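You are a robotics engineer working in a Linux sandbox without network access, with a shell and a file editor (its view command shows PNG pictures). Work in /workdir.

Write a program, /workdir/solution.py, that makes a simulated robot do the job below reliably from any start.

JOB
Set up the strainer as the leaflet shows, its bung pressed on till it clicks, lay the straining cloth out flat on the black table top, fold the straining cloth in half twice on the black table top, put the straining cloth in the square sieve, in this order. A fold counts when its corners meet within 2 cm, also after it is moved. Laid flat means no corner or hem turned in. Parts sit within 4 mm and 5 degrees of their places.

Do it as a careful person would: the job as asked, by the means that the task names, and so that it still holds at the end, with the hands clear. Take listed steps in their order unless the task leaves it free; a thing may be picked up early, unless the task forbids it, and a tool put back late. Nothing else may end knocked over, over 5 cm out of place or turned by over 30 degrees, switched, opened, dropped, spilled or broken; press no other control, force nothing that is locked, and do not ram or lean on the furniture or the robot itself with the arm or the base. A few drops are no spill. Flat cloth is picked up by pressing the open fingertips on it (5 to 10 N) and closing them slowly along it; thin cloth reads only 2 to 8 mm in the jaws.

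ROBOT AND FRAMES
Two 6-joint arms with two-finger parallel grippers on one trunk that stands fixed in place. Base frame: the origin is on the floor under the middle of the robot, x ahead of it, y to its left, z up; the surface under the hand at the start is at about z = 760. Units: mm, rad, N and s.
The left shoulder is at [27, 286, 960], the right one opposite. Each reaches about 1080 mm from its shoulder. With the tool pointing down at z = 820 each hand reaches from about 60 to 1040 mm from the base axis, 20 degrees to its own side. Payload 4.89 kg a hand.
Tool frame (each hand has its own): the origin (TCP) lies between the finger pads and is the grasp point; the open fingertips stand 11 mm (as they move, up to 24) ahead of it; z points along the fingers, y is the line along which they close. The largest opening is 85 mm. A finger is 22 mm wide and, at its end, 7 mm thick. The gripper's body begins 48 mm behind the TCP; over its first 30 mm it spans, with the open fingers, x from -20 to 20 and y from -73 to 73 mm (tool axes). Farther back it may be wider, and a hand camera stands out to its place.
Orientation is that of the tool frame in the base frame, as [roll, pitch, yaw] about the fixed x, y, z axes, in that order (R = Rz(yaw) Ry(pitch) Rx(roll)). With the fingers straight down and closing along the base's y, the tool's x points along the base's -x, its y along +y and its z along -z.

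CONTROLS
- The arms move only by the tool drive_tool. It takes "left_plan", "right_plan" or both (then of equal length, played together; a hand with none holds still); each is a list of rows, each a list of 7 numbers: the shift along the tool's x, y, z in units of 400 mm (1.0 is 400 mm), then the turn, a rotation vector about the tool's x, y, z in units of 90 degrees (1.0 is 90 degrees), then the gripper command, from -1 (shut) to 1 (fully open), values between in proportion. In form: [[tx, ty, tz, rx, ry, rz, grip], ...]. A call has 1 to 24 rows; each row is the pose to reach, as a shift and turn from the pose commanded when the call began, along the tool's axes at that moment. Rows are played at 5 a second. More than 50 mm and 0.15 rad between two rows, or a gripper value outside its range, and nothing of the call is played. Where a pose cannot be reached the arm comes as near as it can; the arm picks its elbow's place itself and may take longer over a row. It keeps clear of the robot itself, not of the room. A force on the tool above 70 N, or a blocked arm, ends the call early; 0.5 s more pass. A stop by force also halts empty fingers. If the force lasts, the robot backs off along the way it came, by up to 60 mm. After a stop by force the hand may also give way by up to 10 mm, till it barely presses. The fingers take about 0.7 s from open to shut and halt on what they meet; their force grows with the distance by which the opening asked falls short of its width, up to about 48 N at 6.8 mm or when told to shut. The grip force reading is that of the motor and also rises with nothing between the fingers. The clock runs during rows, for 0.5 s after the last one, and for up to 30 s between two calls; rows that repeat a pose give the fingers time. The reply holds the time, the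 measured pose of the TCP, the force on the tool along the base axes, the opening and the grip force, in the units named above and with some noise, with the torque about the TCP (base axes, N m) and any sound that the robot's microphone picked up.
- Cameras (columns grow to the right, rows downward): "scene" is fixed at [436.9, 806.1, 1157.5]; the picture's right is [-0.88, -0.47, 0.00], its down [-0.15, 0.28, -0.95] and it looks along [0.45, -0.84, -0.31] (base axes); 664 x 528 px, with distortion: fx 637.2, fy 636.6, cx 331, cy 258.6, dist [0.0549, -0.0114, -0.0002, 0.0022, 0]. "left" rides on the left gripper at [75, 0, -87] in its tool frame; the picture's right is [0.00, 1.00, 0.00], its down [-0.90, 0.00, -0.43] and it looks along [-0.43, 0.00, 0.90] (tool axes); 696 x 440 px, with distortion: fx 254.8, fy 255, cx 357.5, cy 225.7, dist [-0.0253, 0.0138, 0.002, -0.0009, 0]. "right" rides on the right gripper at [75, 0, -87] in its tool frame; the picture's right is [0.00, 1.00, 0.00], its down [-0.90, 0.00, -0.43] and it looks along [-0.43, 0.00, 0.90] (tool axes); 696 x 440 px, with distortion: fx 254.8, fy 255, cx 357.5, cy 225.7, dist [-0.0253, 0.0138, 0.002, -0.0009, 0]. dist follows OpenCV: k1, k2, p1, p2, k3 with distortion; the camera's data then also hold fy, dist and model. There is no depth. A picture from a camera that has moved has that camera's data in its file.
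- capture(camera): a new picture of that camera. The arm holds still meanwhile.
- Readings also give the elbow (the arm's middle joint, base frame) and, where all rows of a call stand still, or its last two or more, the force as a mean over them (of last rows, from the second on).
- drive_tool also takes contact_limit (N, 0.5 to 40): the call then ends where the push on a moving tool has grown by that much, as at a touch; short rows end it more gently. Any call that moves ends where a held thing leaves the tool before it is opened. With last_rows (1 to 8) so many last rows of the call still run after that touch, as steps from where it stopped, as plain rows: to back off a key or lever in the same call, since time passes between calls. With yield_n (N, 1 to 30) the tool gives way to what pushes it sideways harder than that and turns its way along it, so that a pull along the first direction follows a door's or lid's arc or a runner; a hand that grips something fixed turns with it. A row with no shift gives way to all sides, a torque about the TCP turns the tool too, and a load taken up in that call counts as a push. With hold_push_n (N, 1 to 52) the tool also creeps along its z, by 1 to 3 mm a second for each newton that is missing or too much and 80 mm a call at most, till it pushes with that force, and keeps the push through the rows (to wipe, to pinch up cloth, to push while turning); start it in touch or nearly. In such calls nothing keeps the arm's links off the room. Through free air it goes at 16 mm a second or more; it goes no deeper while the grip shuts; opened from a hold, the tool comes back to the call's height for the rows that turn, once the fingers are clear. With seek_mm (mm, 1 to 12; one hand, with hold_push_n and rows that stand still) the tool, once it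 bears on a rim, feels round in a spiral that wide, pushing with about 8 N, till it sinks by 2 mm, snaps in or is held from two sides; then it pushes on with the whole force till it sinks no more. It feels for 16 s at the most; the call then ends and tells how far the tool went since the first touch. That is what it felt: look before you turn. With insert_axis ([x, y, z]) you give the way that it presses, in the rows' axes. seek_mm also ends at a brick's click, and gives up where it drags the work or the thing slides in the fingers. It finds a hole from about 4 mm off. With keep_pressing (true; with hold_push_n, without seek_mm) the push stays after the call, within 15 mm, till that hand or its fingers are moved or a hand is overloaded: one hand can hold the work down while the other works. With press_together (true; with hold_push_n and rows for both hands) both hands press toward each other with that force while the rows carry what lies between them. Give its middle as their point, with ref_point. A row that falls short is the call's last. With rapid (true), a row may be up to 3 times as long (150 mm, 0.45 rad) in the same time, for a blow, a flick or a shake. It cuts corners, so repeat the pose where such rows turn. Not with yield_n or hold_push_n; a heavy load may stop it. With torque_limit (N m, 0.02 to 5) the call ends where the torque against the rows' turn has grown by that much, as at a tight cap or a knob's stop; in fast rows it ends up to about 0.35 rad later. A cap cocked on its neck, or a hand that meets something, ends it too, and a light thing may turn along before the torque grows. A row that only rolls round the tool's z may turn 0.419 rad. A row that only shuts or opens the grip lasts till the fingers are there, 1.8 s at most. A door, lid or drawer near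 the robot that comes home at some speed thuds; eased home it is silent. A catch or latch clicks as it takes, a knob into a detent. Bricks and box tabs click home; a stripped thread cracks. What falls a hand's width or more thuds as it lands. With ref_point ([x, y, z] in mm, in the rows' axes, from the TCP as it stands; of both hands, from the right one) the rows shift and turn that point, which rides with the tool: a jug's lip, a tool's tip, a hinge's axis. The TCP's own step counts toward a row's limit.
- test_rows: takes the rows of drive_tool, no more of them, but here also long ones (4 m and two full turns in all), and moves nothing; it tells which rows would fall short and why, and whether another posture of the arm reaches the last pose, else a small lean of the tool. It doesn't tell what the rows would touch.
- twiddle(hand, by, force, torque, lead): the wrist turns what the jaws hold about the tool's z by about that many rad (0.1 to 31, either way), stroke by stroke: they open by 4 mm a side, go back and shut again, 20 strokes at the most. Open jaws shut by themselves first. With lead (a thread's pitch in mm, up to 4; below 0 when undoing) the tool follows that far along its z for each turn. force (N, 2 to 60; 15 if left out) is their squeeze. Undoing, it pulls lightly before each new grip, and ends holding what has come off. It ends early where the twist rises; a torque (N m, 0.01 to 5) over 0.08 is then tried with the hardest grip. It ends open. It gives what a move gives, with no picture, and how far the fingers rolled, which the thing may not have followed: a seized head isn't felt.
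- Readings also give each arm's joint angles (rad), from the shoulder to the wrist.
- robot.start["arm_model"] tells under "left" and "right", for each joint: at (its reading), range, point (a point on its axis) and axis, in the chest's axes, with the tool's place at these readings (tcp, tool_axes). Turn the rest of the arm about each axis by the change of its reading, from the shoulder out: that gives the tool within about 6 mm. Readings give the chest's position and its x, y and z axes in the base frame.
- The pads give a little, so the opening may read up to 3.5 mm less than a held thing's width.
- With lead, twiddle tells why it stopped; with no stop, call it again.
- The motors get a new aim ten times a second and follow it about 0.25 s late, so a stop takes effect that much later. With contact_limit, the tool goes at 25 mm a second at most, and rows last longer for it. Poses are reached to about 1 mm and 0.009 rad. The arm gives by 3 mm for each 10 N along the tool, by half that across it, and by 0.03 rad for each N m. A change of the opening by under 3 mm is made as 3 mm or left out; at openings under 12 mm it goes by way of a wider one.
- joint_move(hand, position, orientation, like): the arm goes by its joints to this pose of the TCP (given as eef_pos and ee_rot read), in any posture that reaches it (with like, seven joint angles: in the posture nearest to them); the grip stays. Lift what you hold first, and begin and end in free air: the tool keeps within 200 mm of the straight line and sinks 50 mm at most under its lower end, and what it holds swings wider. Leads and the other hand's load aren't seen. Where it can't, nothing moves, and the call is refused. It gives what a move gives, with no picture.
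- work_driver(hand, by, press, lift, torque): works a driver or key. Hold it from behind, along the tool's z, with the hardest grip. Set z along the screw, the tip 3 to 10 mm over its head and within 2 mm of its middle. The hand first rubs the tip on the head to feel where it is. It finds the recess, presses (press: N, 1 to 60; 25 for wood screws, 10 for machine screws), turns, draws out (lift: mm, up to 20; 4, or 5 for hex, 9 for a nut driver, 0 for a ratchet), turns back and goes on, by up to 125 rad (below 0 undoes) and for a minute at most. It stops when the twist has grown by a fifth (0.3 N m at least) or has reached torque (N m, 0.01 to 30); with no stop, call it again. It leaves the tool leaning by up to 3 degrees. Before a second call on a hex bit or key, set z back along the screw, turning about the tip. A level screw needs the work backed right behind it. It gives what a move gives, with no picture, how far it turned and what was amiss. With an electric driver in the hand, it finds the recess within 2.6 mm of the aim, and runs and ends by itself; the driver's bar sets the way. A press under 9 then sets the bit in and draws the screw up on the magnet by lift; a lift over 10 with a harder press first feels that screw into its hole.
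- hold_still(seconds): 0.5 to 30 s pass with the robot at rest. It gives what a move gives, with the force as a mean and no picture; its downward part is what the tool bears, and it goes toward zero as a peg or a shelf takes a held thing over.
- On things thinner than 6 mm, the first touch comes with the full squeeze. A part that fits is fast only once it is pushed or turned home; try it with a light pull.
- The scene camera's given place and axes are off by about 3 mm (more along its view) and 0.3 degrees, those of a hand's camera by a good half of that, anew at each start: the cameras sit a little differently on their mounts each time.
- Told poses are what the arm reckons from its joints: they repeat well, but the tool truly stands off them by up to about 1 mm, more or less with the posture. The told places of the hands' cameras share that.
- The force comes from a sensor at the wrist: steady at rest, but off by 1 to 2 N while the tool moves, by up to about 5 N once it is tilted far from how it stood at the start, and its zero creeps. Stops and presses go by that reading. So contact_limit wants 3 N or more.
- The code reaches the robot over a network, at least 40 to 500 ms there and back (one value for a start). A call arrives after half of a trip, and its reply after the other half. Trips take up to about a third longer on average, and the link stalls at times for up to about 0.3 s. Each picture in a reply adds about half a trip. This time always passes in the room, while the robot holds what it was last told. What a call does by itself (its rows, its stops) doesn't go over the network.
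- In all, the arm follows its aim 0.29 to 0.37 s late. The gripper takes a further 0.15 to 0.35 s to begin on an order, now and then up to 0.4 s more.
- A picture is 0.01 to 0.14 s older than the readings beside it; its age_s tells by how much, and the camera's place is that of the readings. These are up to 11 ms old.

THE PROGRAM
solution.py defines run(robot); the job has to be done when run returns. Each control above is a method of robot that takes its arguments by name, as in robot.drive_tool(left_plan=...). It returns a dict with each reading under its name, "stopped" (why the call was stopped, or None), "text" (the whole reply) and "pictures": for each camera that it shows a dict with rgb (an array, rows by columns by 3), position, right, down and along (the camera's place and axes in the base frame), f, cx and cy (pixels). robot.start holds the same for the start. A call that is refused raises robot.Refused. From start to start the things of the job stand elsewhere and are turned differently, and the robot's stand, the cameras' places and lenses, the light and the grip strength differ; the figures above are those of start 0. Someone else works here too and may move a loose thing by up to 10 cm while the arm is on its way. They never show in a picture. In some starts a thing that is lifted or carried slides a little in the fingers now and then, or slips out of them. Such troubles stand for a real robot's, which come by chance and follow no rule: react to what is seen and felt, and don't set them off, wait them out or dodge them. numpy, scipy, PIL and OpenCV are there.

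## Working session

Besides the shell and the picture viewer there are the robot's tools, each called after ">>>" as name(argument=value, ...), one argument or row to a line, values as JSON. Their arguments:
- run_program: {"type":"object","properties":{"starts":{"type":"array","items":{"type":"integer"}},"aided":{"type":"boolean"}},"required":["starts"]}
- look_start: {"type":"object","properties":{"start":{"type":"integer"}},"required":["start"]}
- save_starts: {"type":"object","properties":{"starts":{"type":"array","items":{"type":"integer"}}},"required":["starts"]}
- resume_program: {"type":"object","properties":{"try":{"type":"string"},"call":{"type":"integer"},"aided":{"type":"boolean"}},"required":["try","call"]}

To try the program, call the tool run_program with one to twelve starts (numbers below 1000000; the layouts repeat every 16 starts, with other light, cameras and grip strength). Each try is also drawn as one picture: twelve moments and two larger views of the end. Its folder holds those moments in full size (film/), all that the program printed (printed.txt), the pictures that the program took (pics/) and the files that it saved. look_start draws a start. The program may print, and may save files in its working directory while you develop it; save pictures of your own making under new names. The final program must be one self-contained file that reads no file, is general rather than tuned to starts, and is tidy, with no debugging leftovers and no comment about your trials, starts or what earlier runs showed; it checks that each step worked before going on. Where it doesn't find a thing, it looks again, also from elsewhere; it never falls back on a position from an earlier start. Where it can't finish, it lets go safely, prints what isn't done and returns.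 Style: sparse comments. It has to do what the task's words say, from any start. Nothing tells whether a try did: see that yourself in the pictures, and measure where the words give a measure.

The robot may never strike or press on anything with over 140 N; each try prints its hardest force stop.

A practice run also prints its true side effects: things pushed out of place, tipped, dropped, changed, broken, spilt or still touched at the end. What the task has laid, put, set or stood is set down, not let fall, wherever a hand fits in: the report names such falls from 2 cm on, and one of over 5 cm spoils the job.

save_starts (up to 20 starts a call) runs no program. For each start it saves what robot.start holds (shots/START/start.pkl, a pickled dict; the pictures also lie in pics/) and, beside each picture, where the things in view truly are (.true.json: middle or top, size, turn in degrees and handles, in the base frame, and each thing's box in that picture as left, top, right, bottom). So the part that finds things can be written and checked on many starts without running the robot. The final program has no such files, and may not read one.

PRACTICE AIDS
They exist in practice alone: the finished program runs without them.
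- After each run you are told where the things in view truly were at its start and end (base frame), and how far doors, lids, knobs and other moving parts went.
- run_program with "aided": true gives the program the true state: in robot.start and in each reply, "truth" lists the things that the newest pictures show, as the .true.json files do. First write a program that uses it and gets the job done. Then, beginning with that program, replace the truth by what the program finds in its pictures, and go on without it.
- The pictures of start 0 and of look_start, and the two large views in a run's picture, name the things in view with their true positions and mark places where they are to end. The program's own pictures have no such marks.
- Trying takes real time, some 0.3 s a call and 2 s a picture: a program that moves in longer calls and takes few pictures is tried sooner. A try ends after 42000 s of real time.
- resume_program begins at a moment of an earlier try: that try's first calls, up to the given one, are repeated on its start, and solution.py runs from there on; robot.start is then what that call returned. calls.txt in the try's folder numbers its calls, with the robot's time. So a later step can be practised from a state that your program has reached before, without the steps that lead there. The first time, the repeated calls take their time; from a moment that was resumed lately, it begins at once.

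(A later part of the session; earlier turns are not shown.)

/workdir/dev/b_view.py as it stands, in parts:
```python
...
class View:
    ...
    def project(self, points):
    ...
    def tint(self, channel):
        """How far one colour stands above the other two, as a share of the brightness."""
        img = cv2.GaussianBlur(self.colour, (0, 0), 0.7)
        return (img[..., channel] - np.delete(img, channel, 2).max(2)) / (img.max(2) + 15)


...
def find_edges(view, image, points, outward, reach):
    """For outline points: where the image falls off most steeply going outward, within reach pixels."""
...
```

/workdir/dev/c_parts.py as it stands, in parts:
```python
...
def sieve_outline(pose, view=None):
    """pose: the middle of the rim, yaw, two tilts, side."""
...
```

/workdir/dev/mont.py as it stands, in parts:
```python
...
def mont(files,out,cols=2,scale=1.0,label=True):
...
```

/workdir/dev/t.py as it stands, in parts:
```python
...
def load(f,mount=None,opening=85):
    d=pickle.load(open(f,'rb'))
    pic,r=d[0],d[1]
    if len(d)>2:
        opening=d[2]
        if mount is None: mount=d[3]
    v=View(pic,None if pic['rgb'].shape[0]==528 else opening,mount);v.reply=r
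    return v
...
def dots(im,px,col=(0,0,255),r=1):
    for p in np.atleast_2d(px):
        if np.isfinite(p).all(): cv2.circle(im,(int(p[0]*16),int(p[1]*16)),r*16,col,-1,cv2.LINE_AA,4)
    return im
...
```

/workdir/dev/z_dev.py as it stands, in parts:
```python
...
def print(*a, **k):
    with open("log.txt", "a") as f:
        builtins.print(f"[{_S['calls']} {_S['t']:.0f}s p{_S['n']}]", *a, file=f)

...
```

```bash
cd /workdir/runs; for s in 0 2; do echo "== $s"; cut -c1-170 031_start$s/log.txt | grep -v "seated?" | head -75; done
```

```text
== 0
[15 29s p8] pan [820.15 319.94   0.03 221.52] {'left': array([ 0.06, -0.19, -0.84,  0.  ,  0.  , -0.  ]), 'right': array([0., 0., 0., 0., 0., 0.])}
[20 38s p10] bung [611.66  16.85 772.  ] [0. 0. 1.] [-208.49 -303.08   12.  ]
[34 63s p11] touch [ 0.32  0.46 -5.  ] [0.1 0.6 0.6]
[35 72s p11]    >> the left tool went since the first touch: [-1.9, -0.1, -7.5] | heard: snap | stopped in row 12 (left hand): it sank and bears again, or is held from tw
[35 72s p11] pushed [ -1.48   0.26 -12.5 ] [-4.4 -0.8  2.9]
[41 81s p13] bung [818.78 319.56 777.93] [0. 0. 1.] [-1.46 -0.3  17.93]
[41 81s p13] done: the bung
[47 92s p16] bar [ 642.6  -409.5   775.78    1.5     0.  ] 1.0
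[49 96s p17] calibrated [ 641.71 -409.81  781.21    1.5     0.  ] [-0.65  1.48 -5.29  0.38 -1.4   0.2 ] 1.0
[65 128s p19] bar [479.31   2.31 766.02   1.58   0.  ] 1.0
[73 142s p20] in hand [ 0.33  0.61 -0.14] [ 0.14 -0.08] 0.6875
[79 153s p21] insert (0, 0, 0) [ 0.03 -0.32  1.53] [-0.7 -0.7  0.4] [ 0.12 -0.11  0.02]
[87 167s p24] bar [ 687.24 -413.27  781.29    1.5    -0.  ] 1.0
[104 204s p26] bar [479.92   2.67 765.96   1.57  -0.  ] 1.0
[112 219s p26] the bars: the fingers didn't get hold of it
[131 261s p34] bar [436.39 -46.28 766.14   1.54  -0.  ] 1.0
[139 275s p35] in hand [-0.29  0.36  0.19] [-0.13 -0.4 ] 0.6612903225806451
[146 288s p36] insert (0, 0, 0) [-1.3   0.39  3.59] [-0.2  0.   0.7] [ 0.02 -0.12  0.01]
[154 301s p39] bar [ 733.29 -416.84  781.03    1.5    -0.  ] 1.0
[170 335s p41] bar [480.41   3.06 766.08   1.57   0.  ] 1.0
[178 348s p42] in hand [-0.09  0.59 -0.1 ] [ 0.   -0.21] 0.6612903225806451
[184 359s p43] insert (0, 0, 0) [-0.27 -0.03 19.68] [-0.4  0.   0. ] [ 0.   -0.03  0.01]
[190 367s p43] insert (0, 1, 0) [ 0.76 -0.43  0.98] [-0.6  0.1  1.7] [ 0.   -0.01  0.01]
[196 377s p45] done: the bars
[200 384s p47] sieve [ 981.38 -442.87  804.15    0.94    0.01   -0.    209.29] 0.925
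[200 384s p47] sieve off [ 163.27 -762.65  -40.35] -37.94835969831974
[207 400s p47] sieve width 2.8
[219 427s p49] sieve [493.05 154.74 797.32  -0.    -0.02  -0.03 209.37] 0.9821428571428571
[219 427s p49] sieve off [-325.06 -165.05  -47.18] -1.96383688876043
[225 440s p49] sieve width 2.8
[233 453s p50] insert (0, 0) [-0.61  0.1  -0.72] [-0.7  0.2 -0.4] [-0.1   0.04  0.02]
[239 463s p52] sieve [817.37 320.05 845.87   0.03  -0.01  -0.03 209.52] 0.8626609442060086
[239 463s p52] sieve off [-0.74  0.26  1.37] 0.04091632670811617
[245 476s p52] sieve width 2.8
[253 487s p53] insert (0, 0) [-0.83 -0.07 -1.17] [-0.8  0.4 -0.8] [-0.09  0.04 -0.01]
[259 497s p55] sieve [817.44 320.09 845.71   0.03  -0.01  -0.03 209.63] 0.8454935622317596
[259 497s p55] sieve off [-0.67  0.3   1.21] -0.0881964122117233
[265 510s p55] sieve width 2.8
[273 521s p56] insert (0, 0) [-0.02 -0.02 -1.7 ] [-0.7 -0.1 -0.5] [-0.05  0.1   0.01]
[279 531s p58] sieve [817.85 319.17 845.62   0.03  -0.01  -0.03 209.85] 0.8412017167381974
[279 531s p58] sieve off [-0.27 -0.61  1.12] -0.23642759312444664
[285 545s p58] sieve width 2.8
[293 555s p59] insert (0, 0) [-0.13  0.04 -1.95] [-1.4  0.   3.7] [-0.35 -0.08  0.01]
[299 566s p61] sieve [816.99 319.23 845.48   0.03  -0.01  -0.03 209.84] 0.8798283261802575
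[299 566s p61] sieve off [-1.13 -0.55  0.98] -0.3023961062072854
[305 579s p61] sieve width 2.8
[313 590s p62] insert (0, 0) [-0.01  0.2  -1.36] [-1.   0.8 -1.2] [-0.13  0.04  0.01]
[319 600s p64] sieve [817.65 319.09 845.32   0.03  -0.01  -0.03 209.95] 0.871244635193133
[319 600s p64] sieve off [-0.47 -0.7   0.82] -0.46295786861664323
[325 613s p64] sieve width 2.8
[333 623s p65] insert (0, 0) [ 0.08 -0.15 -1.92] [-2.1  0.4  3.1] [-0.41 -0.03 -0.01]
[339 634s p67] sieve [817.35 318.64 846.06   0.02  -0.01  -0.03 209.29] 0.8412017167381974
[339 634s p67] sieve off [-0.76 -1.15  1.56] -0.5609809012291358
[345 647s p67] sieve width 2.8
[350 654s p68] insert (0, 0) [-0.21 -0.55  5.98] [-1.   0.4 -0.9] [-0.09 -0.06  0.02]
[356 662s p68] insert (3, 0) [ 0.39 -0.95  6.18] [-1.5  0.6 -0.5] [-0.15 -0.14  0.01]
[362 669s p68] insert (-3, 0) [ 0.09 -0.05 16.68] [-0.8  0.3 -1.6] [-0.11 -0.04  0.01]
[368 677s p68] insert (0, 3) [-0.11 -0.85  5.98] [-0.6  0.4 -0.8] [-0.12 -0.06  0.01]
[374 685s p68] insert (0, -3) [0.18 0.25 5.58] [-1.   0.2 -0.2] [-0.07 -0.1  -0.01]
[380 693s p68] insert (3, 3) [ 0.59 -0.15  5.98] [-0.4  0.5 -0.3] [-0.15 -0.11  0.02]
[386 700s p68] insert (-3, -3) [ 0.28 -0.25 16.38] [-1.2  0.2 -0.6] [-0.17 -0.12 -0.02]
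[392 707s p68] insert (3, -3) [ 0.48  0.25 15.78] [-0.1 -0.1 -2.5] [ 0.    0.1  -0.03]
[398 715s p68] insert (-3, 3) [-0.21  0.45  5.68] [-0.5  0.8 -0.6] [-0.06 -0.05  0.04]
[399 716s p68] the sieve: the sieve doesn't go into the pan
[416 743s p74] sieve [572.93 297.35 797.21   0.03  -0.01  -0.03 209.49] 0.9276595744680851
[416 743s p74] sieve off [-245.18  -22.44  -47.29] 0.008236583914614347
[422 757s p74] sieve width 2.8
[430 769s p75] insert (0, 0) [-0.82 -0.13 -1.1 ] [-0.8  0.2 -0.9] [-0.07  0.11  0.  ]
[436 779s p77] sieve [817.31 319.52 845.71   0.03  -0.01  -0.03 209.69] 0.8583690987124464
[436 779s p77] sieve off [-0.8  -0.27  1.21] -0.22936731454345058
[442 793s p77] sieve width 2.8
[450 804s p78] insert (0, 0) [-0.13  0.24 -1.47] [-0.5  0.5 -0.6] [-0.13  0.05 -0.01]
[452 807s p78] Traceback (most recent call last):
  File "solution.py", line 1533, in run
    main(Spy(robot))
== 2
[15 30s p8] pan [643.69 214.21   0.55 221.75] {'left': array([ 0.23,  0.92, -5.09, -0.  ,  0.  ,  0.  ]), 'right': array([0., 0., 0., 0., 0., 0.])}
[20 41s p10] bung [480.19 -12.58 772.  ] [0. 0. 1.] [-163.51 -226.79   12.  ]
[34 65s p11] touch [ 0.37  0.42 -6.2 ] [ 1.  -1.  -1.9]
[35 74s p11]    >> the left tool went since the first touch: [-0.8, 1.1, -6.6] | heard: snap | stopped in row 12 (left hand): it sank and bears again, or is held from two
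[35 74s p11] pushed [ -0.53   1.22 -12.7 ] [-4.  -1.   5.6]
[41 82s p13] bung [642.01 214.96 779.77] [0. 0. 1.] [-1.56  0.74 19.77]
[41 82s p13] done: the bung
[47 93s p16] bar [ 462.62 -385.55  783.03    1.34   -0.  ] 1.0
[49 97s p17] calibrated [ 463.47 -386.13  781.26    1.34   -0.  ] [-0.46  0.48  2.06 -1.77 -0.3   0.7 ] 1.0
[66 132s p19] bar [479.94   0.29 766.61   1.57  -0.  ] 0.9710144927536232
[74 145s p20] in hand [ 0.13  0.31 -0.09] [-0.08  0.19] 0.7916666666666666
[81 157s p21] insert (0, 0, 0) [-0.78  0.35  1.19] [ 0.6 -1.2  0.9] [0.11 0.2  0.02]
[89 170s p24] bar [ 508.13 -396.75  781.41    1.34   -0.  ] 1.0
[106 206s p26] bar [480.64   1.47 766.79   1.57  -0.  ] 1.0
[114 219s p27] in hand [-0.44  0.73  0.1 ] [ 0.12 -0.28] 0.8333333333333334
[121 231s p28] insert (0, 0, 0) [ 0.67 -0.02  4.64] [-0.1 -1.4  0.4] [0.19 0.02 0.  ]
[127 239s p28] insert (0, 1, 0) [ 0.39 -0.58  3.04] [ 0.8 -1.1  0.5] [ 0.15  0.05 -0.04]
[135 252s p31] bar [ 553.05 -406.84  781.34    1.34    0.  ] 1.0
[152 288s p33] bar [479.83   1.69 766.68   1.58   0.  ] 1.0
[160 301s p34] in hand [ 0.68  0.92 -0.01] [ 0.07 -0.14] 0.8333333333333334
[167 312s p35] insert (0, 0, 0) [ 1.01 -0.46 23.29] [-0.1 -0.8  0.8] [0.07 0.03 0.01]
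[173 319s p35] insert (0, 1, 0) [-0.06  0.29 21.99] [-0.3 -0.6  0. ] [ 0.09 -0.04  0.01]
[179 325s p35] insert (0, -1, 0) [ 0.39 -0.61 23.19] [-0.5 -0.8  1.9] [ 0.01  0.16 -0.02]
[185 332s p35] insert (2, 0, 0) [-0.39 -0.31 22.79] [-0.1 -1.2  1.6] [0.15 0.09 0.  ]
[191 339s p35] insert (-2, 0, 0) [-0.28 -0.31 20.49] [ 0.3 -0.6  0.9] [0.11 0.   0.  ]
[197 346s p35] insert (0, 0.6, 0.008) [-0.24 -0.89 23.09] [ 0.1 -1.1  0.6] [0.13 0.04 0.01]
[203 352s p35] insert (0, -0.6, -0.008) [ 0.08 -0.13 23.69] [-0.4 -1.   1.2] [0.08 0.06 0.  ]
[209 359s p35] insert (0, 0.6, -0.008) [-0.1  -0.36 20.49] [-0.3 -1.4  1.2] [ 0.18 -0.03  0.01]
[215 366s p35] insert (0, -0.6, 0.008) [-0.28  0.33 23.49] [-0.3 -0.8  1.5] [ 0.02 -0.01  0.02]
[221 375s p35] insert (0, 2, 0) [-0.44 -0.07  1.29] [ 0.  -1.4  0.1] [ 0.05  0.04 -0.08]
[227 384s p37] done: the bars
[231 391s p39] sieve [ 790.75 -475.27  803.85    0.34    0.     -0.02  209.17] 0.9082969432314411
[231 391s p39] sieve off [ 148.86 -690.63  -40.65] -12.036178132051468
[237 402s p39] sieve width 2.9
[238 404s p39]    >> stopped in row 3 (right hand): the held thing left the tool; the commanded pose is now the measured one
[238 404s p39] the sieve: stopped in row 3 (right hand): the held thing left the tool; the commanded pose is now the measured one
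[252 427s p45] sieve [ 790.96 -477.33  804.02    0.35    0.     -0.03  209.16] 0.8854625550660793
[252 427s p45] sieve off [ 149.07 -692.69  -40.48] -11.694294969807608
[258 438s p45] sieve width 2.9
[269 462s p47] sieve [413.8    1.64 796.86   0.    -0.02  -0.02 210.19] 0.9956140350877193
[269 462s p47] sieve off [-228.09 -213.72  -47.64] -31.418648892431275
[276 478s p47] sieve width 2.9
[284 489s p48] insert (0, 0) [ 0.05  0.17 10.89] [-0.4 -1.3  0.3] [ 0.35 -0.18  0.  ]
[290 497s p48] insert (3, 0) [ 0.49 -0.3  10.89] [-0.1 -1.5 -1.1] [ 0.33  0.02 -0.01]
[296 504s p48] insert (-3, 0) [-0.09  0.44 10.09] [ 0.2 -1.8 -0.5] [ 0.36 -0.05 -0.01]
[302 512s p48] insert (0, 3) [ 0.08  0.23 10.19] [ 0.4 -1.7 -0.8] [ 0.4   0.01 -0.01]
[308 519s p48] insert (0, -3) [-0.48  0.22  9.69] [ 0.1 -2.1  0.4] [ 0.38 -0.11 -0.03]
[314 526s p48] insert (3, 3) [-0.38 -0.14 19.89] [ 0.1 -0.9 -2.3] [0.32 0.17 0.  ]
[320 533s p48] insert (-3, -3) [-0.42  0.38 20.49] [ 0.8 -1.7 -0.9] [ 0.44  0.22 -0.02]
[326 539s p48] insert (3, -3) [-0.24  0.55 20.69] [ 0.4 -1.9 -1.7] [ 0.42  0.18 -0.02]
[332 547s p48] insert (-3, 3) [ 0.74 -0.    9.89] [ 0.2 -1.2 -0.7] [ 0.23 -0.07 -0.02]
[333 548s p48] the sieve: the sieve doesn't go into the pan
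[351 582s p54] sieve [436.04  79.06 796.49   0.55  -0.01  -0.02 210.65] 0.9401709401709402
[351 582s p54] sieve off [-205.85 -136.3   -48.01] -0.040227743744460726
[357 596s p54] sieve width 2.9
[359 599s p54]    >> stopped in row 4 (left hand): the held thing left the tool; the commanded pose is now the measured one
[359 599s p54] the sieve: stopped in row 4 (left hand): the held thing left the tool; the commanded pose is now the measured one
[374 627s p60] sieve [428.93  89.01 796.89   0.56  -0.02  -0.02 210.21] 0.9399141630901288
[374 627s p60] sieve off [-212.96 -126.35  -47.61] 0.44753589293172824
[378 639s p60] sieve width 2.9
[386 651s p61] insert (0, 0) [ 0.72 -0.09 -0.53] [ 0.  -2.  -0.7] [ 0.47  0.02 -0.01]
[392 663s p63] sieve [641.42 214.8  846.55   0.55  -0.02  -0.03 209.45] 0.8903508771929824
[392 663s p63] sieve off [-0.47 -0.57  2.05] -0.010831277700287837
[399 678s p63] sieve width 2.9
[407 689s p64] insert (0, 0) [ 0.42  0.57 -0.03] [ 0.8 -1.4 -0.4] [0.41 0.08 0.01]
[413 701s p66] sieve [642.04 215.71 847.52   0.55  -0.01  -0.02 209.06] 0.9298245614035088
[413 701s p66] sieve off [0.15 0.35 3.02] 0.24405499125296065
[413 701s p66] done: the sieve
```

```bash
cd /workdir/runs; for s in 8 15; do echo "== $s"; cut -c1-150 031_start$s/log.txt | grep -v "seated?" | head -62; done
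```

```text
== 8
[15 30s p8] pan [560.   418.64   0.07 220.88] {'left': array([-0.55,  1.67,  0.52,  0.  , -0.  ,  0.  ]), 'right': array([0., 0., 0., 0., 0., 0.])}
[19 36s p10] bung [431.42 185.19 772.  ] [0. 0. 1.] [-128.58 -233.45   12.  ]
[33 60s p11] touch [ 0.39 -0.26 -7.  ] [ 0.4 -1.1 -2.2]
[34 70s p11]    >> the left tool went since the first touch: [0.7, -0.7, -5.7] | heard: snap | stopped in row 12 (left hand): it sank and bears again,
[34 70s p11] pushed [  0.89  -0.86 -12.8 ] [-2.9 -1.6  3.9]
[40 78s p13] bung [560.22 418.19 778.14] [0. 0. 1.] [ 0.36 -0.28 18.14]
[40 78s p13] done: the bung
[47 95s p16] bar [ 381.3  -288.45  782.37    1.89   -0.  ] 1.0
[55 108s p17] in hand [-0.4  -0.41  0.4 ] [ 0.   -0.34] 0.6440677966101694
[62 122s p18] insert (0, 0, 0) [0.8  0.66 7.73] [ 0.1 -0.7 -0.8] [ 0.11 -0.01 -0.01]
[68 129s p18] insert (0, 1, 0) [-0.03 -0.13 18.73] [-0.2 -1.7 -1. ] [-0.02  0.02 -0.2 ]
[74 136s p18] insert (0, -1, 0) [ 0.63 -0.34 18.23] [ 0.2 -0.5 -0.6] [ 0.06  0.03 -0.01]
[80 143s p18] insert (2, 0, 0) [0.01 0.12 8.73] [-1.  -0.6 -0.2] [ 0.07 -0.17  0.01]
[86 151s p18] insert (-2, 0, 0) [-0.41 -0.69  8.33] [ 0.2 -0.8 -0.1] [-0.06 -0.07 -0.15]
[92 159s p18] insert (0, 0.6, 0.008) [ 0.12 -0.    6.33] [ 0.9 -1.8 -0.6] [-0.09 -0.04 -0.32]
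[98 166s p18] insert (0, -0.6, -0.008) [ 0.38 -0.07 19.83] [-0.3  0.9 -0.8] [0.14 0.09 0.24]
[104 174s p18] insert (0, 0.6, -0.008) [ 0.86 -0.17  7.53] [-0.3 -0.2  0. ] [ 0.04 -0.09  0.01]
[110 181s p18] insert (0, -0.6, 0.008) [-0.38  0.3  20.03] [ 0.  -0.3 -0.1] [0.03 0.03 0.  ]
[116 188s p18] insert (0, 2, 0) [-0.05 -0.53 19.53] [ 1.2 -2.1 -0.3] [-0.02  0.26 -0.24]
[122 196s p18] insert (0, -2, 0) [-0.45  0.46 19.23] [-0.1  1.3 -0.6] [0.03 0.08 0.26]
[123 197s p18] the bars: the bar doesn't go into its notches
[144 238s p26] bar [390.78 576.39 832.9   -0.04  -0.02] 0.4068965517241379
[144 238s p26] the bars: the bar can't be made out
[161 278s p34] bar [521.07 259.15 766.09   0.06  -0.  ] 1.0
[167 290s p34] the bars: the fingers met something on the way down
[184 322s p42] bar [577.81 267.61 765.91   0.06   0.  ] 1.0
[184 322s p42] the bars: no way to reach the bar
[202 358s p50] bar [841.34 -20.52 759.78   1.64  -0.12] 0.4528985507246377
[202 358s p50] the bars: the bar can't be made out
[220 395s p58] bar [913.32 -33.03 760.29   0.81   0.1 ] 0.4132231404958678
[220 395s p58] the bars: the bar can't be made out
[237 432s p66] bar [577.37 267.79 766.47   0.06  -0.  ] 0.9601449275362319
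[237 432s p66] the bars: no way to reach the bar
[255 468s p74] bar [835.49  33.77 774.97   1.59   0.03] 0.5907172995780591
[255 468s p74] the bars: the bar can't be made out
[274 512s p82] bar [ 425.22 -274.45  782.72    1.89   -0.  ] 0.9598540145985401
[282 526s p83] in hand [-0.19 -0.3   0.41] [ 0.13 -0.25] 0.6557377049180327
[289 538s p84] insert (0, 0, 0) [-0.39  0.48 21.69] [-0.4 -0.1 -0.4] [ 0.   -0.06  0.01]
[295 544s p84] insert (0, 1, 0) [ 0.88 -0.12 22.49] [-0.3 -0.7  0.4] [ 0.08 -0.21  0.  ]
[301 551s p84] insert (0, -1, 0) [ 0.15 -0.02 21.89] [-0.2 -0.4  0.5] [0.01 0.   0.03]
[307 560s p84] insert (2, 0, 0) [ 0.42 -0.45  0.29] [ 0.5 -0.5 -0.3] [0.05 0.07 0.  ]
[316 577s p87] bar [ 468.66 -259.93  782.6     1.89   -0.  ] 0.9601449275362319
[324 590s p88] in hand [0.44 0.97 0.34] [-0.11 -0.57] 0.6229508196721312
[331 604s p89] insert (0, 0, 0) [-0.54 -0.27  0.49] [-0.6 -0.3 -1. ] [ 0.04 -0.11  0.01]
[339 619s p92] bar [577.74 267.65 765.88   0.06  -0.  ] 1.0
[339 619s p92] the bars: no way to reach the bar
[356 652s p100] bar [504.06 343.31 800.57   0.08  -0.04] 0.5949367088607594
[356 652s p100] the bars: the bar can't be made out
[373 689s p108] bar [521.07 632.93 775.56   3.09   0.01] 0.4634146341463415
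[373 689s p108] the bars: the bar can't be made out
[391 730s p116] bar [535.08 346.76 803.77   0.07   0.  ] 0.5636363636363636
[391 730s p116] the bars: the bar can't be made out
[408 766s p124] bar [383.09 380.86 756.08   1.67  -0.07] 0.06880733944954129
[408 766s p124] the bars: the bar can't be made out
[425 800s p132] bar [554.01 343.91 796.75   0.15  -0.14] 0.7256637168141593
[433 816s p133] in hand [-0.    0.27  0.03] [-0.08  0.51] 0.3508771929824561
[440 826s p134] insert (0, 0, 0) [ 0.33 -0.39  7.29] [0.4 0.4 0.1] [-0.07 -0.07  0.  ]
[446 834s p134] insert (0, 1, 0) [ 0.53 -0.19  7.99] [-0.1  0.2 -0.1] [-0.09 -0.2  -0.03]
[452 842s p134] insert (0, -1, 0) [ 1.33 -0.09  7.69] [1.2 1.6 0.5] [ 0.03 -0.16  0.21]
[458 850s p134] insert (2, 0, 0) [0.44 0.61 5.89] [0.5 1.1 0. ] [-0.16 -0.07  0.01]
[464 858s p134] insert (-2, 0, 0) [0.22 0.01 7.29] [-0.4  0.4  0.1] [-0.07 -0.12  0.02]
[470 866s p134] insert (0, 0.6, 0.008) [ 0.19 -0.31  8.39] [ 0.2 -0.6 -0.3] [-0.22 -0.16 -0.2 ]
== 15
[15 28s p8] pan [678.49 358.22   1.49 223.28] {'left': array([-0.14,  0.46, -1.4 , -0.  , -0.  ,  0.  ]), 'right': array([0., 0., 0., 0., 0., 0.])}
[20 38s p10] bung [418.12 137.56 772.  ] [0. 0. 1.] [-260.37 -220.66   12.  ]
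[32 61s p11] touch [-0.02  0.52 -5.7 ] [-0.4  0.5 -1.3]
[33 71s p11]    >> the left tool went since the first touch: [-2.7, 2.4, -6.8] | heard: snap | stopped in row 12 (left hand): it sank and bears again,
[33 71s p11] pushed [ -2.82   2.52 -12.6 ] [-4.4 -2.3  3.8]
[39 79s p13] bung [675.81 359.96 779.82] [0. 0. 1.] [-3.05  1.86 19.82]
[48 96s p14] the bung: the pan isn't where it was
[80 151s p28] bung [522.56 361.44 779.31] [0. 0. 1.] [ 0.16  0.38 19.31]
[80 151s p28] done: the bung
[87 167s p31] bar [ 357.98 -166.45  782.79    1.48    0.  ] 1.0
[94 180s p31]    >> stopped in row 2 (left hand): the held thing left the tool; the commanded pose is now the measured one
[94 180s p31] the bars: stopped in row 2 (left hand): the held thing left the tool; the commanded pose is now the measured one
[112 221s p39] bar [416.12 633.85 784.79   3.12  -0.03] 0.7246376811594203
[121 245s p39] the bars: the fingers didn't get hold of it
[139 288s p47] bar [548.92 622.54 798.56  -0.03  -0.  ] 0.5518672199170125
[139 288s p47] the bars: the bar can't be made out
[156 323s p55] bar [609.1  419.03 818.4    2.28  -0.  ] 0.4065934065934066
[156 323s p55] the bars: the bar can't be made out
[171 356s p62] bar None 0.0
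[171 356s p62] the bars: the bar can't be made out
[189 394s p70] bar [832.83 -14.01 752.72   1.57  -0.09] 0.5507246376811594
[189 394s p70] the bars: the bar can't be made out
[207 432s p78] bar [974.47 121.4  752.56   1.55  -0.02] 0.6261261261261262
[207 432s p78] the bars: no way to reach the bar
[226 474s p86] bar [830.53 -12.81 758.05   1.6   -0.16] 0.5471014492753623
[226 474s p86] the bars: the bar can't be made out
[244 513s p94] bar [905.8  -22.9  763.25   0.76   0.02] 0.391304347826087
[244 513s p94] the bars: the bar can't be made out
[262 555s p102] bar [ 357.92 -166.06  782.9     1.47    0.  ] 1.0
[270 569s p103] in hand [ 0.38 -0.37 -0.16] [-0.08 -0.07] 0.7049180327868853
[277 582s p104] insert (0, 0, 0) [ 0.4  -0.11  2.05] [-0.3 -0.2  0.5] [-0.04 -0.04  0.02]
[286 599s p107] bar [ 403.83 -170.92  782.87    1.48    0.  ] 1.0
[294 613s p108] in hand [ 0.4  -0.29 -0.64] [-0.08 -0.28] 0.7142857142857143
[301 626s p109] insert (0, 0, 0) [-0.27  0.1  11.66] [-0.3  0.2  0.2] [-0.07 -0.01  0.01]
[307 633s p109] insert (0, 1, 0) [ 0.37 -0.16 10.36] [-0.7 -0.6 -0.5] [ 0.03 -0.09  0.  ]
[313 640s p109] insert (0, -1, 0) [-0.02  0.37 21.36] [-1.7  0.4  0.7] [ 0.03 -0.05  0.24]
[319 648s p109] insert (2, 0, 0) [ 0.4   0.11 20.86] [-0.9  0.  -0.3] [-0.04 -0.12  0.  ]
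[325 656s p109] insert (-2, 0, 0) [0.25 0.3  9.16] [-0.8 -0.7  0.1] [ 0.06 -0.1   0.02]
[331 664s p109] insert (0, 0.6, 0.008) [0.2  0.2  6.86] [-1.2  0.1 -0.3] [-0.06 -0.16  0.01]
[337 672s p109] insert (0, -0.6, -0.008) [0.15 0.41 6.06] [-1.7  1.6 -0.3] [ 0.02 -0.04  0.29]
[343 680s p109] insert (0, 0.6, -0.008) [ 0.02 -0.51 10.66] [-0.5 -1.2 -0.6] [-0.02 -0.15  0.09]
[349 687s p109] insert (0, -0.6, 0.008) [ 0.62  0.21 23.16] [-0.1 -0.2  0.1] [-0.01 -0.01  0.01]
[355 694s p109] insert (0, 2, 0) [-0.48 -0.32 22.96] [ 0.1 -0.3 -0.3] [-0.15 -0.07 -0.17]
[361 701s p109] insert (0, -2, 0) [-0.17 -0.07 22.16] [-2.   0.9 -0.6] [-0.04 -0.02  0.27]
[362 702s p109] the bars: the bar doesn't go into its notches
[383 746s p117] bar [613.1  437.8  784.1    2.24   0.09] 0.31794871794871793
[383 746s p117] the bars: the bar can't be made out
[400 781s p125] bar [700.02 306.44 767.18   0.7    0.  ] 0.9891304347826086
[408 794s p126] in hand [ 0.86  0.73 -1.02] [-0.24  0.49] 0.7419354838709677
[415 804s p127] insert (0, 0, 0) [ 0.15 -0.36 24.98] [-0.9 -0.2  0. ] [ 0.04 -0.12 -0.03]
[421 811s p127] insert (0, 1, 0) [ 0.01 -0.2  24.78] [-0.8  0.3  0.7] [-0.02 -0.19 -0.01]
[427 819s p127] insert (0, -1, 0) [ 0.1  -0.62  3.78] [-0.6  0.   1.2] [-0.08 -0.04  0.04]
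[436 838s p130] bar [ 449.44 -175.25  783.21    1.48    0.  ] 1.0
[444 852s p131] in hand [ 0.92 -0.09 -0.02] [-0.05 -0.28] 0.7049180327868853
[451 864s p132] insert (0, 0, 0) [ 0.59 -0.02 22.38] [-0.9  0.4  0.3] [-0.08 -0.1  -0.01]
[457 872s p132] insert (0, 1, 0) [-0.37  0.41  2.08] [-0.7  0.3  0.8] [-0.08 -0.05  0.01]
[463 882s p134] done: the bars
[467 889s p136] sieve [ 675.68 -223.67  808.82    1.42    0.     -0.01  208.4 ] 0.7911111111111111
[467 889s p136] sieve off [ 154.35 -585.91  -35.68] 41.01442537455177
[473 901s p136] sieve width 2.9
[484 926s p138] sieve [348.26 104.87 798.12  -0.    -0.03  -0.03 209.9 ] 0.9690265486725663
[484 926s p138] sieve off [-173.07 -257.38  -46.38] -40.36819429379545
```

```bash
cd /workdir/runs; for s in 3 14; do echo "== $s"; cut -c1-150 031_start$s/log.txt | grep -v "seated?" | grep -v "sieve w" | head -52; done
```

```text
== 3
[15 26s p8] pan [806.69 312.65  -0.17 221.87] {'left': array([-1.66,  2.16, -1.37,  0.  , -0.01, -0.  ]), 'right': array([0., 0., 0., 0., 0., 0.])}
[19 31s p10] bung [941.2  146.88 772.  ] [0. 0. 1.] [ 134.51 -165.77   12.  ]
[33 52s p11] touch [-0.12 -0.07 -5.8 ] [ 0.9  0.4 -0.4]
[34 61s p11]    >> the left tool went since the first touch: [-3.4, 0.4, -15.3] | heard: snap | stopped in row 12 (left hand): it sank and bears again
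[34 61s p11] pushed [ -3.62   0.43 -21.1 ] [-5.5  0.8  2.8]
[40 68s p13] bung [804.84 312.33 778.48] [0. 0. 1.] [-2.92 -0.47 18.48]
[40 68s p13] done: the bung
[46 78s p16] bar [ 517.88 -417.76  781.96    1.8     0.  ] 1.0
[48 82s p17] calibrated [ 519.16 -417.28  781.25    1.8     0.  ] [-0.12  1.04  1.31 -0.62 -2.07  1.8 ] 1.0
[65 116s p19] bar [481.86   0.38 766.53   1.57  -0.01] 1.0
[73 128s p20] in hand [ 0.04 -1.17 -0.14] [-0.03  0.38] 0.8333333333333334
[80 138s p21] insert (0, 0, 0) [ 1.18  0.   23.  ] [ 0.  -0.2  0.6] [0.01 0.04 0.02]
[86 146s p21] insert (0, 1, 0) [-0.18 -0.18  1.2 ] [0.  0.2 1.4] [-0.05 -0.02  0.02]
[94 158s p24] bar [ 563.97 -406.64  781.1     1.8     0.  ] 1.0
[111 191s p26] bar [480.8    0.49 766.77   1.57  -0.  ] 0.9601449275362319
[119 205s p26] the bars: the fingers didn't get hold of it
[137 239s p34] bar [449.    41.33 766.71   1.56  -0.  ] 1.0
[145 251s p35] in hand [-0.03 -1.21 -0.07] [-0.18  0.38] 0.8333333333333334
[149 260s p36] insert (0, 0, 0) [ 0.1 -0.3  1.7] [-0.8  0.4  1.2] [-0.03 -0.19  0.01]
[157 272s p39] bar [ 608.86 -396.3   780.88    1.8     0.  ] 1.0
[173 302s p41] bar [480.51   0.93 766.59   1.57  -0.01] 1.0
[181 314s p42] in hand [-0.38 -1.23 -0.02] [-0.19 -0.12] 0.8333333333333334
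[188 326s p43] insert (0, 0, 0) [ 0.53 -0.11  1.6 ] [-1.4 -0.5  5. ] [0.07 0.42 0.05]
[194 335s p45] done: the bars
[198 341s p47] sieve [ 835.47 -387.04  804.88    0.25    0.     -0.02  208.6 ] 0.9137931034482759
[198 341s p47] sieve off [  30.67 -699.88  -39.62] 24.03282207115811
[214 376s p49] sieve [495.04   1.52 797.69  -0.01  -0.01  -0.02 209.72] 1.0
[214 376s p49] sieve off [-309.75 -311.32  -46.81] 9.381678651485416
[228 401s p50] insert (0, 0) [-0.02 -0.24  0.34] [-0.2  0.1 -0.6] [-0.06  0.11  0.02]
[234 410s p52] sieve [804.45 312.89 846.62  -0.18  -0.01  -0.03 209.23] 0.8051948051948052
[234 410s p52] sieve off [-0.35  0.05  2.12] -0.5478040720267879
[248 432s p53] insert (0, 0) [-0.38  0.31 -0.63] [-0.5  0.2 -0.5] [0.   0.01 0.03]
[254 441s p55] sieve [804.06 312.44 846.51  -0.18  -0.01  -0.02 209.4 ] 0.8017241379310345
[254 441s p55] sieve off [-0.73 -0.4   2.01] -0.37550754172784556
[254 441s p55] done: the sieve
== 14
[15 26s p8] pan [761.02 274.32  -0.44 222.59] {'left': array([ 0.55, -0.73, -6.04, -0.  , -0.  , -0.  ]), 'right': array([0., 0., 0., 0., 0., 0.])}
[20 35s p10] bung [536.78   2.08 772.  ] [0. 0. 1.] [-224.24 -272.24   12.  ]
[34 58s p11] touch [ 0.48  0.47 -5.3 ] [ 1.2 -0.9 -1.1]
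[35 67s p11]    >> the left tool went since the first touch: [0.7, 1.1, -7.6] | heard: snap | stopped in row 12 (left hand): it sank and bears again, 
[35 67s p11] pushed [  1.18   1.87 -13.1 ] [-2.3 -1.6  4.2]
[41 75s p13] bung [761.72 274.34 778.4 ] [0. 0. 1.] [ 0.58  0.35 18.4 ]
[41 75s p13] done: the bung
[47 85s p16] bar [ 647.12 -466.22  778.9     1.69    0.  ] 1.0
[49 88s p17] calibrated [ 647.54 -466.88  781.23    1.69    0.  ] [-0.81  1.39 -1.94 -0.41 -1.19 -0.2 ] 1.0
[67 126s p19] bar [480.34  -0.19 767.59   1.57  -0.  ] 1.0
[75 138s p20] in hand [ 0.42 -0.75 -0.24] [-0.05  0.41] 0.78
[82 150s p21] insert (0, 0, 0) [-0.06  0.11  2.8 ] [ 0.6 -0.6  0.2] [0.11 0.2  0.02]
[90 163s p24] bar [ 693.57 -461.8   780.78    1.69   -0.  ] 0.9601449275362319
[107 197s p26] bar [481.12   1.01 767.23   1.56  -0.  ] 1.0
[115 209s p27] in hand [ 0.   -0.73 -0.25] [-0.19  0.22] 0.42
[122 220s p28] insert (0, 0, 0) [ 0.87 -0.16  2.07] [0.9 0.3 0.7] [-0.04  0.03  0.03]
[130 232s p31] bar [ 739.13 -456.88  781.07    1.69   -0.  ] 1.0
[147 269s p33] bar [481.97   0.79 767.76   1.56  -0.  ] 0.9927536231884058
[155 281s p34] in hand [-0.36 -0.54 -0.15] [0.02 0.4 ] 0.78
[162 291s p35] insert (0, 0, 0) [ 0.    0.12 24.69] [-0.1 -0.4  1.1] [ 0.04 -0.04  0.03]
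[168 297s p35] insert (0, 1, 0) [-0.17 -0.28 24.79] [ 0.9 -0.6  0. ] [0.05 0.13 0.  ]
[174 304s p35] insert (0, -1, 0) [ 0.48 -0.19  2.89] [0.6 0.  1.5] [-0.01  0.01  0.03]
[186 325s p40] bar [875.67 219.73 806.66   2.7    0.06] 0.8071748878923767
[195 342s p41] in hand [-3.09  0.08 -0.4 ] [-0.12  0.16] 0.2765957446808511
[202 350s p42] insert (0, 0, 0) [ 0.19  0.68 24.  ] [-0.1 -0.1 -0.1] [-0.01 -0.02  0.03]
[208 356s p42] insert (0, 1, 0) [ 0.22 -0.12 22.6 ] [ 1.  -0.9 -0.4] [0.11 0.14 0.  ]
[214 362s p42] insert (0, -1, 0) [-0.34  1.08 21.9 ] [ 0.4  0.6 -0.6] [-0.11  0.05  0.  ]
[220 370s p42] insert (2, 0, 0) [ 0.2  -0.08 -0.5 ] [ 0.8  0.2 -0.3] [-0.04  0.08  0.01]
[232 391s p47] bar [974.32 -79.42 771.03   1.57  -0.01] 0.4675925925925926
[232 391s p47] the bars: the bar can't be made out
[249 426s p55] bar [732.35 287.95 804.58   2.7   -0.07] 0.9321266968325792
[258 441s p56] in hand [3.2  0.15 0.39] [-0.14 -1.18] 0.68
[265 451s p57] insert (0, 0, 0) [ 0.37 -0.07  6.93] [ 0.4  0.6 -0.3] [-0.11  0.07  0.  ]
[271 457s p57] insert (0, 1, 0) [-0.4   0.33 26.03] [1.2 0.2 0.8] [-0.01  0.16 -0.03]
[277 464s p57] insert (0, -1, 0) [-0.66 -0.18  6.33] [ 0.4 -1.4  0. ] [0.08 0.13 0.11]
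[283 470s p57] insert (2, 0, 0) [ 0.07 -0.83 25.93] [ 0.1 -0.5  0.5] [0.05 0.04 0.  ]
[289 477s p57] insert (-2, 0, 0) [-0.14  0.09  5.23] [0.4 0.1 0.3] [-0.02  0.06  0.  ]
[295 484s p57] insert (0, 0.6, 0.008) [ 0.09 -0.41  4.43] [0.9 0.  2.3] [ 0.19  0.33 -0.11]
[301 491s p57] insert (0, -0.6, -0.008) [-0.06 -0.24  5.33] [ 0.3 -0.2 -0.2] [-0.16  0.17  0.35]
[307 498s p57] insert (0, 0.6, -0.008) [-0.34  0.04  9.53] [1.4 0.5 0. ] [-0.02  0.18  0.03]
[313 504s p57] insert (0, -0.6, 0.008) [ 0.18 -0.1  25.53] [ 0.6 -0.9  0.1] [0.12 0.13 0.  ]
[319 509s p57] insert (0, 2, 0) [-0.48 -0.07 26.43] [ 0.7 -0.6  0.5] [0.06 0.06 0.  ]
[325 515s p57] insert (0, -2, 0) [-0.19 -0.28 26.53] [1.1 0.5 1.4] [-0.13  0.01 -0.01]
[326 516s p57] the bars: the bar doesn't go into its notches
[348 555s p65] bar [660.7  482.17 784.    -0.04  -0.03] 0.49321266968325794
[348 555s p65] the bars: the bar can't be made out
[365 588s p73] bar [674.12 484.89 774.46   3.12  -0.03] 0.6118143459915611
[365 588s p73] the bars: the bar can't be made out
[383 629s p81] bar [728.87 116.52 767.4    2.7    0.  ] 1.0
[389 640s p81] the bars: the fingers met something on the way down
[407 674s p89] bar [728.98 116.67 767.42   2.7    0.  ] 1.0
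[416 688s p90] in hand [ 0.42 -1.   -0.47] [-0.23  0.26] 0.7818181818181819
```

```bash
cd /workdir
dev/py <<'E'
for s in range(16):
    for f in glob.glob(f'/workdir/shots/{s}/pics/*scene*.true.json'):
        d=json.load(open(f)); d=d if isinstance(d,list) else d.get('things',d)
        print(s,sorted({(t['name'][-5:],tuple(t['size'])) for t in d if 'size' in t and t['name'][-5:] in ('g pan','t bar','sieve',' bung')}))
r=Run('031_start0')
ims=[]
for n in (48,49,51,52):
    v=r[n]; t=[t for t in v.truth if t['name']=='square sieve' and 'centre' in t][0]
    pose=np.r_[np.array(t['centre'])+[0,0,18],np.radians(t['yaw']),0,0,208.5]
    P,O=sieve_outline(pose,v)
    px,nrm,st=find_edges(v,v.tint(1)*200,P,O,4)
    res=((px-v.project(P))*nrm).sum(1)
    k=len(P)//4
    print(n,v.pos-pose[:3],[(round(float(np.nanmedian(np.where(st[i*k:(i+1)*k]>2,res[i*k:(i+1)*k],np.nan))),2),int((st[i*k:(i+1)*k]>2).sum()),O[i*k][:2].round(1).tolist(),round(P[i*k][2]-pose[2])) for i in range(4)])
    im=bgr(v); dots(im,v.project(P)); ims.append(im)
mont(ims,'/workdir/tmp/a.png',2,1)
E
```

```text
0 [(' bung', (24.0, 24.0, 24.0)), ('g pan', (221.0, 221.0, 60.0)), ('sieve', (200.0, 200.0)), ('sieve', (208.0, 208.0, 36.0)), ('t bar', (241.0, 20.0, 11.0))]
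1 [(' bung', (24.0, 24.0, 24.0)), ('g pan', (221.0, 221.0, 60.0)), ('sieve', (200.0, 200.0)), ('sieve', (208.0, 208.0, 36.0)), ('t bar', (241.0, 20.0, 11.0))]
2 [(' bung', (24.0, 24.0, 24.0)), ('g pan', (221.0, 221.0, 60.0)), ('sieve', (200.0, 200.0)), ('sieve', (208.0, 208.0, 36.0)), ('t bar', (241.0, 20.0, 11.0))]
3 [(' bung', (24.0, 24.0, 24.0)), ('g pan', (221.0, 221.0, 60.0)), ('sieve', (200.0, 200.0)), ('sieve', (208.0, 208.0, 36.0)), ('t bar', (241.0, 20.0, 11.0))]
4 [(' bung', (24.0, 24.0, 24.0)), ('g pan', (221.0, 221.0, 60.0)), ('sieve', (200.0, 200.0)), ('sieve', (208.0, 208.0, 36.0)), ('t bar', (241.0, 20.0, 11.0))]
5 [(' bung', (24.0, 24.0, 24.0)), ('g pan', (221.0, 221.0, 60.0)), ('sieve', (200.0, 200.0)), ('sieve', (208.0, 208.0, 36.0)), ('t bar', (241.0, 20.0, 11.0))]
6 [(' bung', (24.0, 24.0, 24.0)), ('g pan', (221.0, 221.0, 60.0)), ('sieve', (200.0, 200.0)), ('sieve', (208.0, 208.0, 36.0)), ('t bar', (241.0, 20.0, 11.0))]
7 [(' bung', (24.0, 24.0, 24.0)), ('g pan', (221.0, 221.0, 60.0)), ('sieve', (200.0, 200.0)), ('sieve', (208.0, 208.0, 36.0)), ('t bar', (241.0, 20.0, 11.0))]
8 [(' bung', (24.0, 24.0, 24.0)), ('g pan', (221.0, 221.0, 60.0)), ('sieve', (200.0, 200.0)), ('sieve', (208.0, 208.0, 36.0)), ('t bar', (241.0, 20.0, 11.0))]
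9 [(' bung', (24.0, 24.0, 24.0)), ('g pan', (221.0, 221.0, 60.0)), ('sieve', (200.0, 200.0)), ('sieve', (208.0, 208.0, 36.0)), ('t bar', (241.0, 20.0, 11.0))]
10 [(' bung', (24.0, 24.0, 24.0)), ('g pan', (221.0, 221.0, 60.0)), ('sieve', (200.0, 200.0)), ('sieve', (208.0, 208.0, 36.0)), ('t bar', (241.0, 20.0, 11.0))]
11 [(' bung', (24.0, 24.0, 24.0)), ('g pan', (221.0, 221.0, 60.0)), ('sieve', (200.0, 200.0)), ('sieve', (208.0, 208.0, 36.0)), ('t bar', (241.0, 20.0, 11.0))]
12 [(' bung', (24.0, 24.0, 24.0)), ('g pan', (221.0, 221.0, 60.0)), ('sieve', (200.0, 200.0)), ('sieve', (208.0, 208.0, 36.0)), ('t bar', (241.0, 20.0, 11.0))]
13 [(' bung', (24.0, 24.0, 24.0)), ('g pan', (221.0, 221.0, 60.0)), ('sieve', (200.0, 200.0)), ('sieve', (208.0, 208.0, 36.0)), ('t bar', (241.0, 20.0, 11.0))]
14 [(' bung', (24.0, 24.0, 24.0)), ('g pan', (221.0, 221.0, 60.0)), ('sieve', (200.0, 200.0)), ('sieve', (208.0, 208.0, 36.0)), ('t bar', (241.0, 20.0, 11.0))]
15 [(' bung', (24.0, 24.0, 24.0)), ('g pan', (221.0, 221.0, 60.0)), ('sieve', (200.0, 200.0)), ('sieve', (208.0, 208.0, 36.0)), ('t bar', (241.0, 20.0, 11.0))]
48 [-76.82  46.43 301.67] [(1.35, 33, [0.0, 1.0], 0), (1.31, 33, [-1.0, 0.0], 0), (1.44, 33, [-0.0, -1.0], 0), (1.42, 33, [1.0, -0.0], 0)]
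49 [ -8.63  -2.37 241.48] [(0.79, 33, [0.0, 1.0], 0), (nan, 0, [-1.0, 0.0], 0), (1.05, 27, [-0.0, -1.0], 0), (1.05, 33, [1.0, -0.0], 0)]
51 [-87.51  10.83 300.58] [(0.61, 33, [-0.0, 1.0], 0), (1.1, 33, [-1.0, -0.0], 0), (2.01, 33, [0.0, -1.0], 0), (1.28, 33, [1.0, 0.0], 0)]
52 [ -8.45  -7.48 241.07] [(0.55, 33, [-0.0, 1.0], 0), (-0.25, 14, [-1.0, -0.0], 0), (1.6, 20, [0.0, -1.0], 0), (1.55, 33, [1.0, 0.0], 0)]<stdin>:15: RuntimeWarning: All-NaN slice encountered
```

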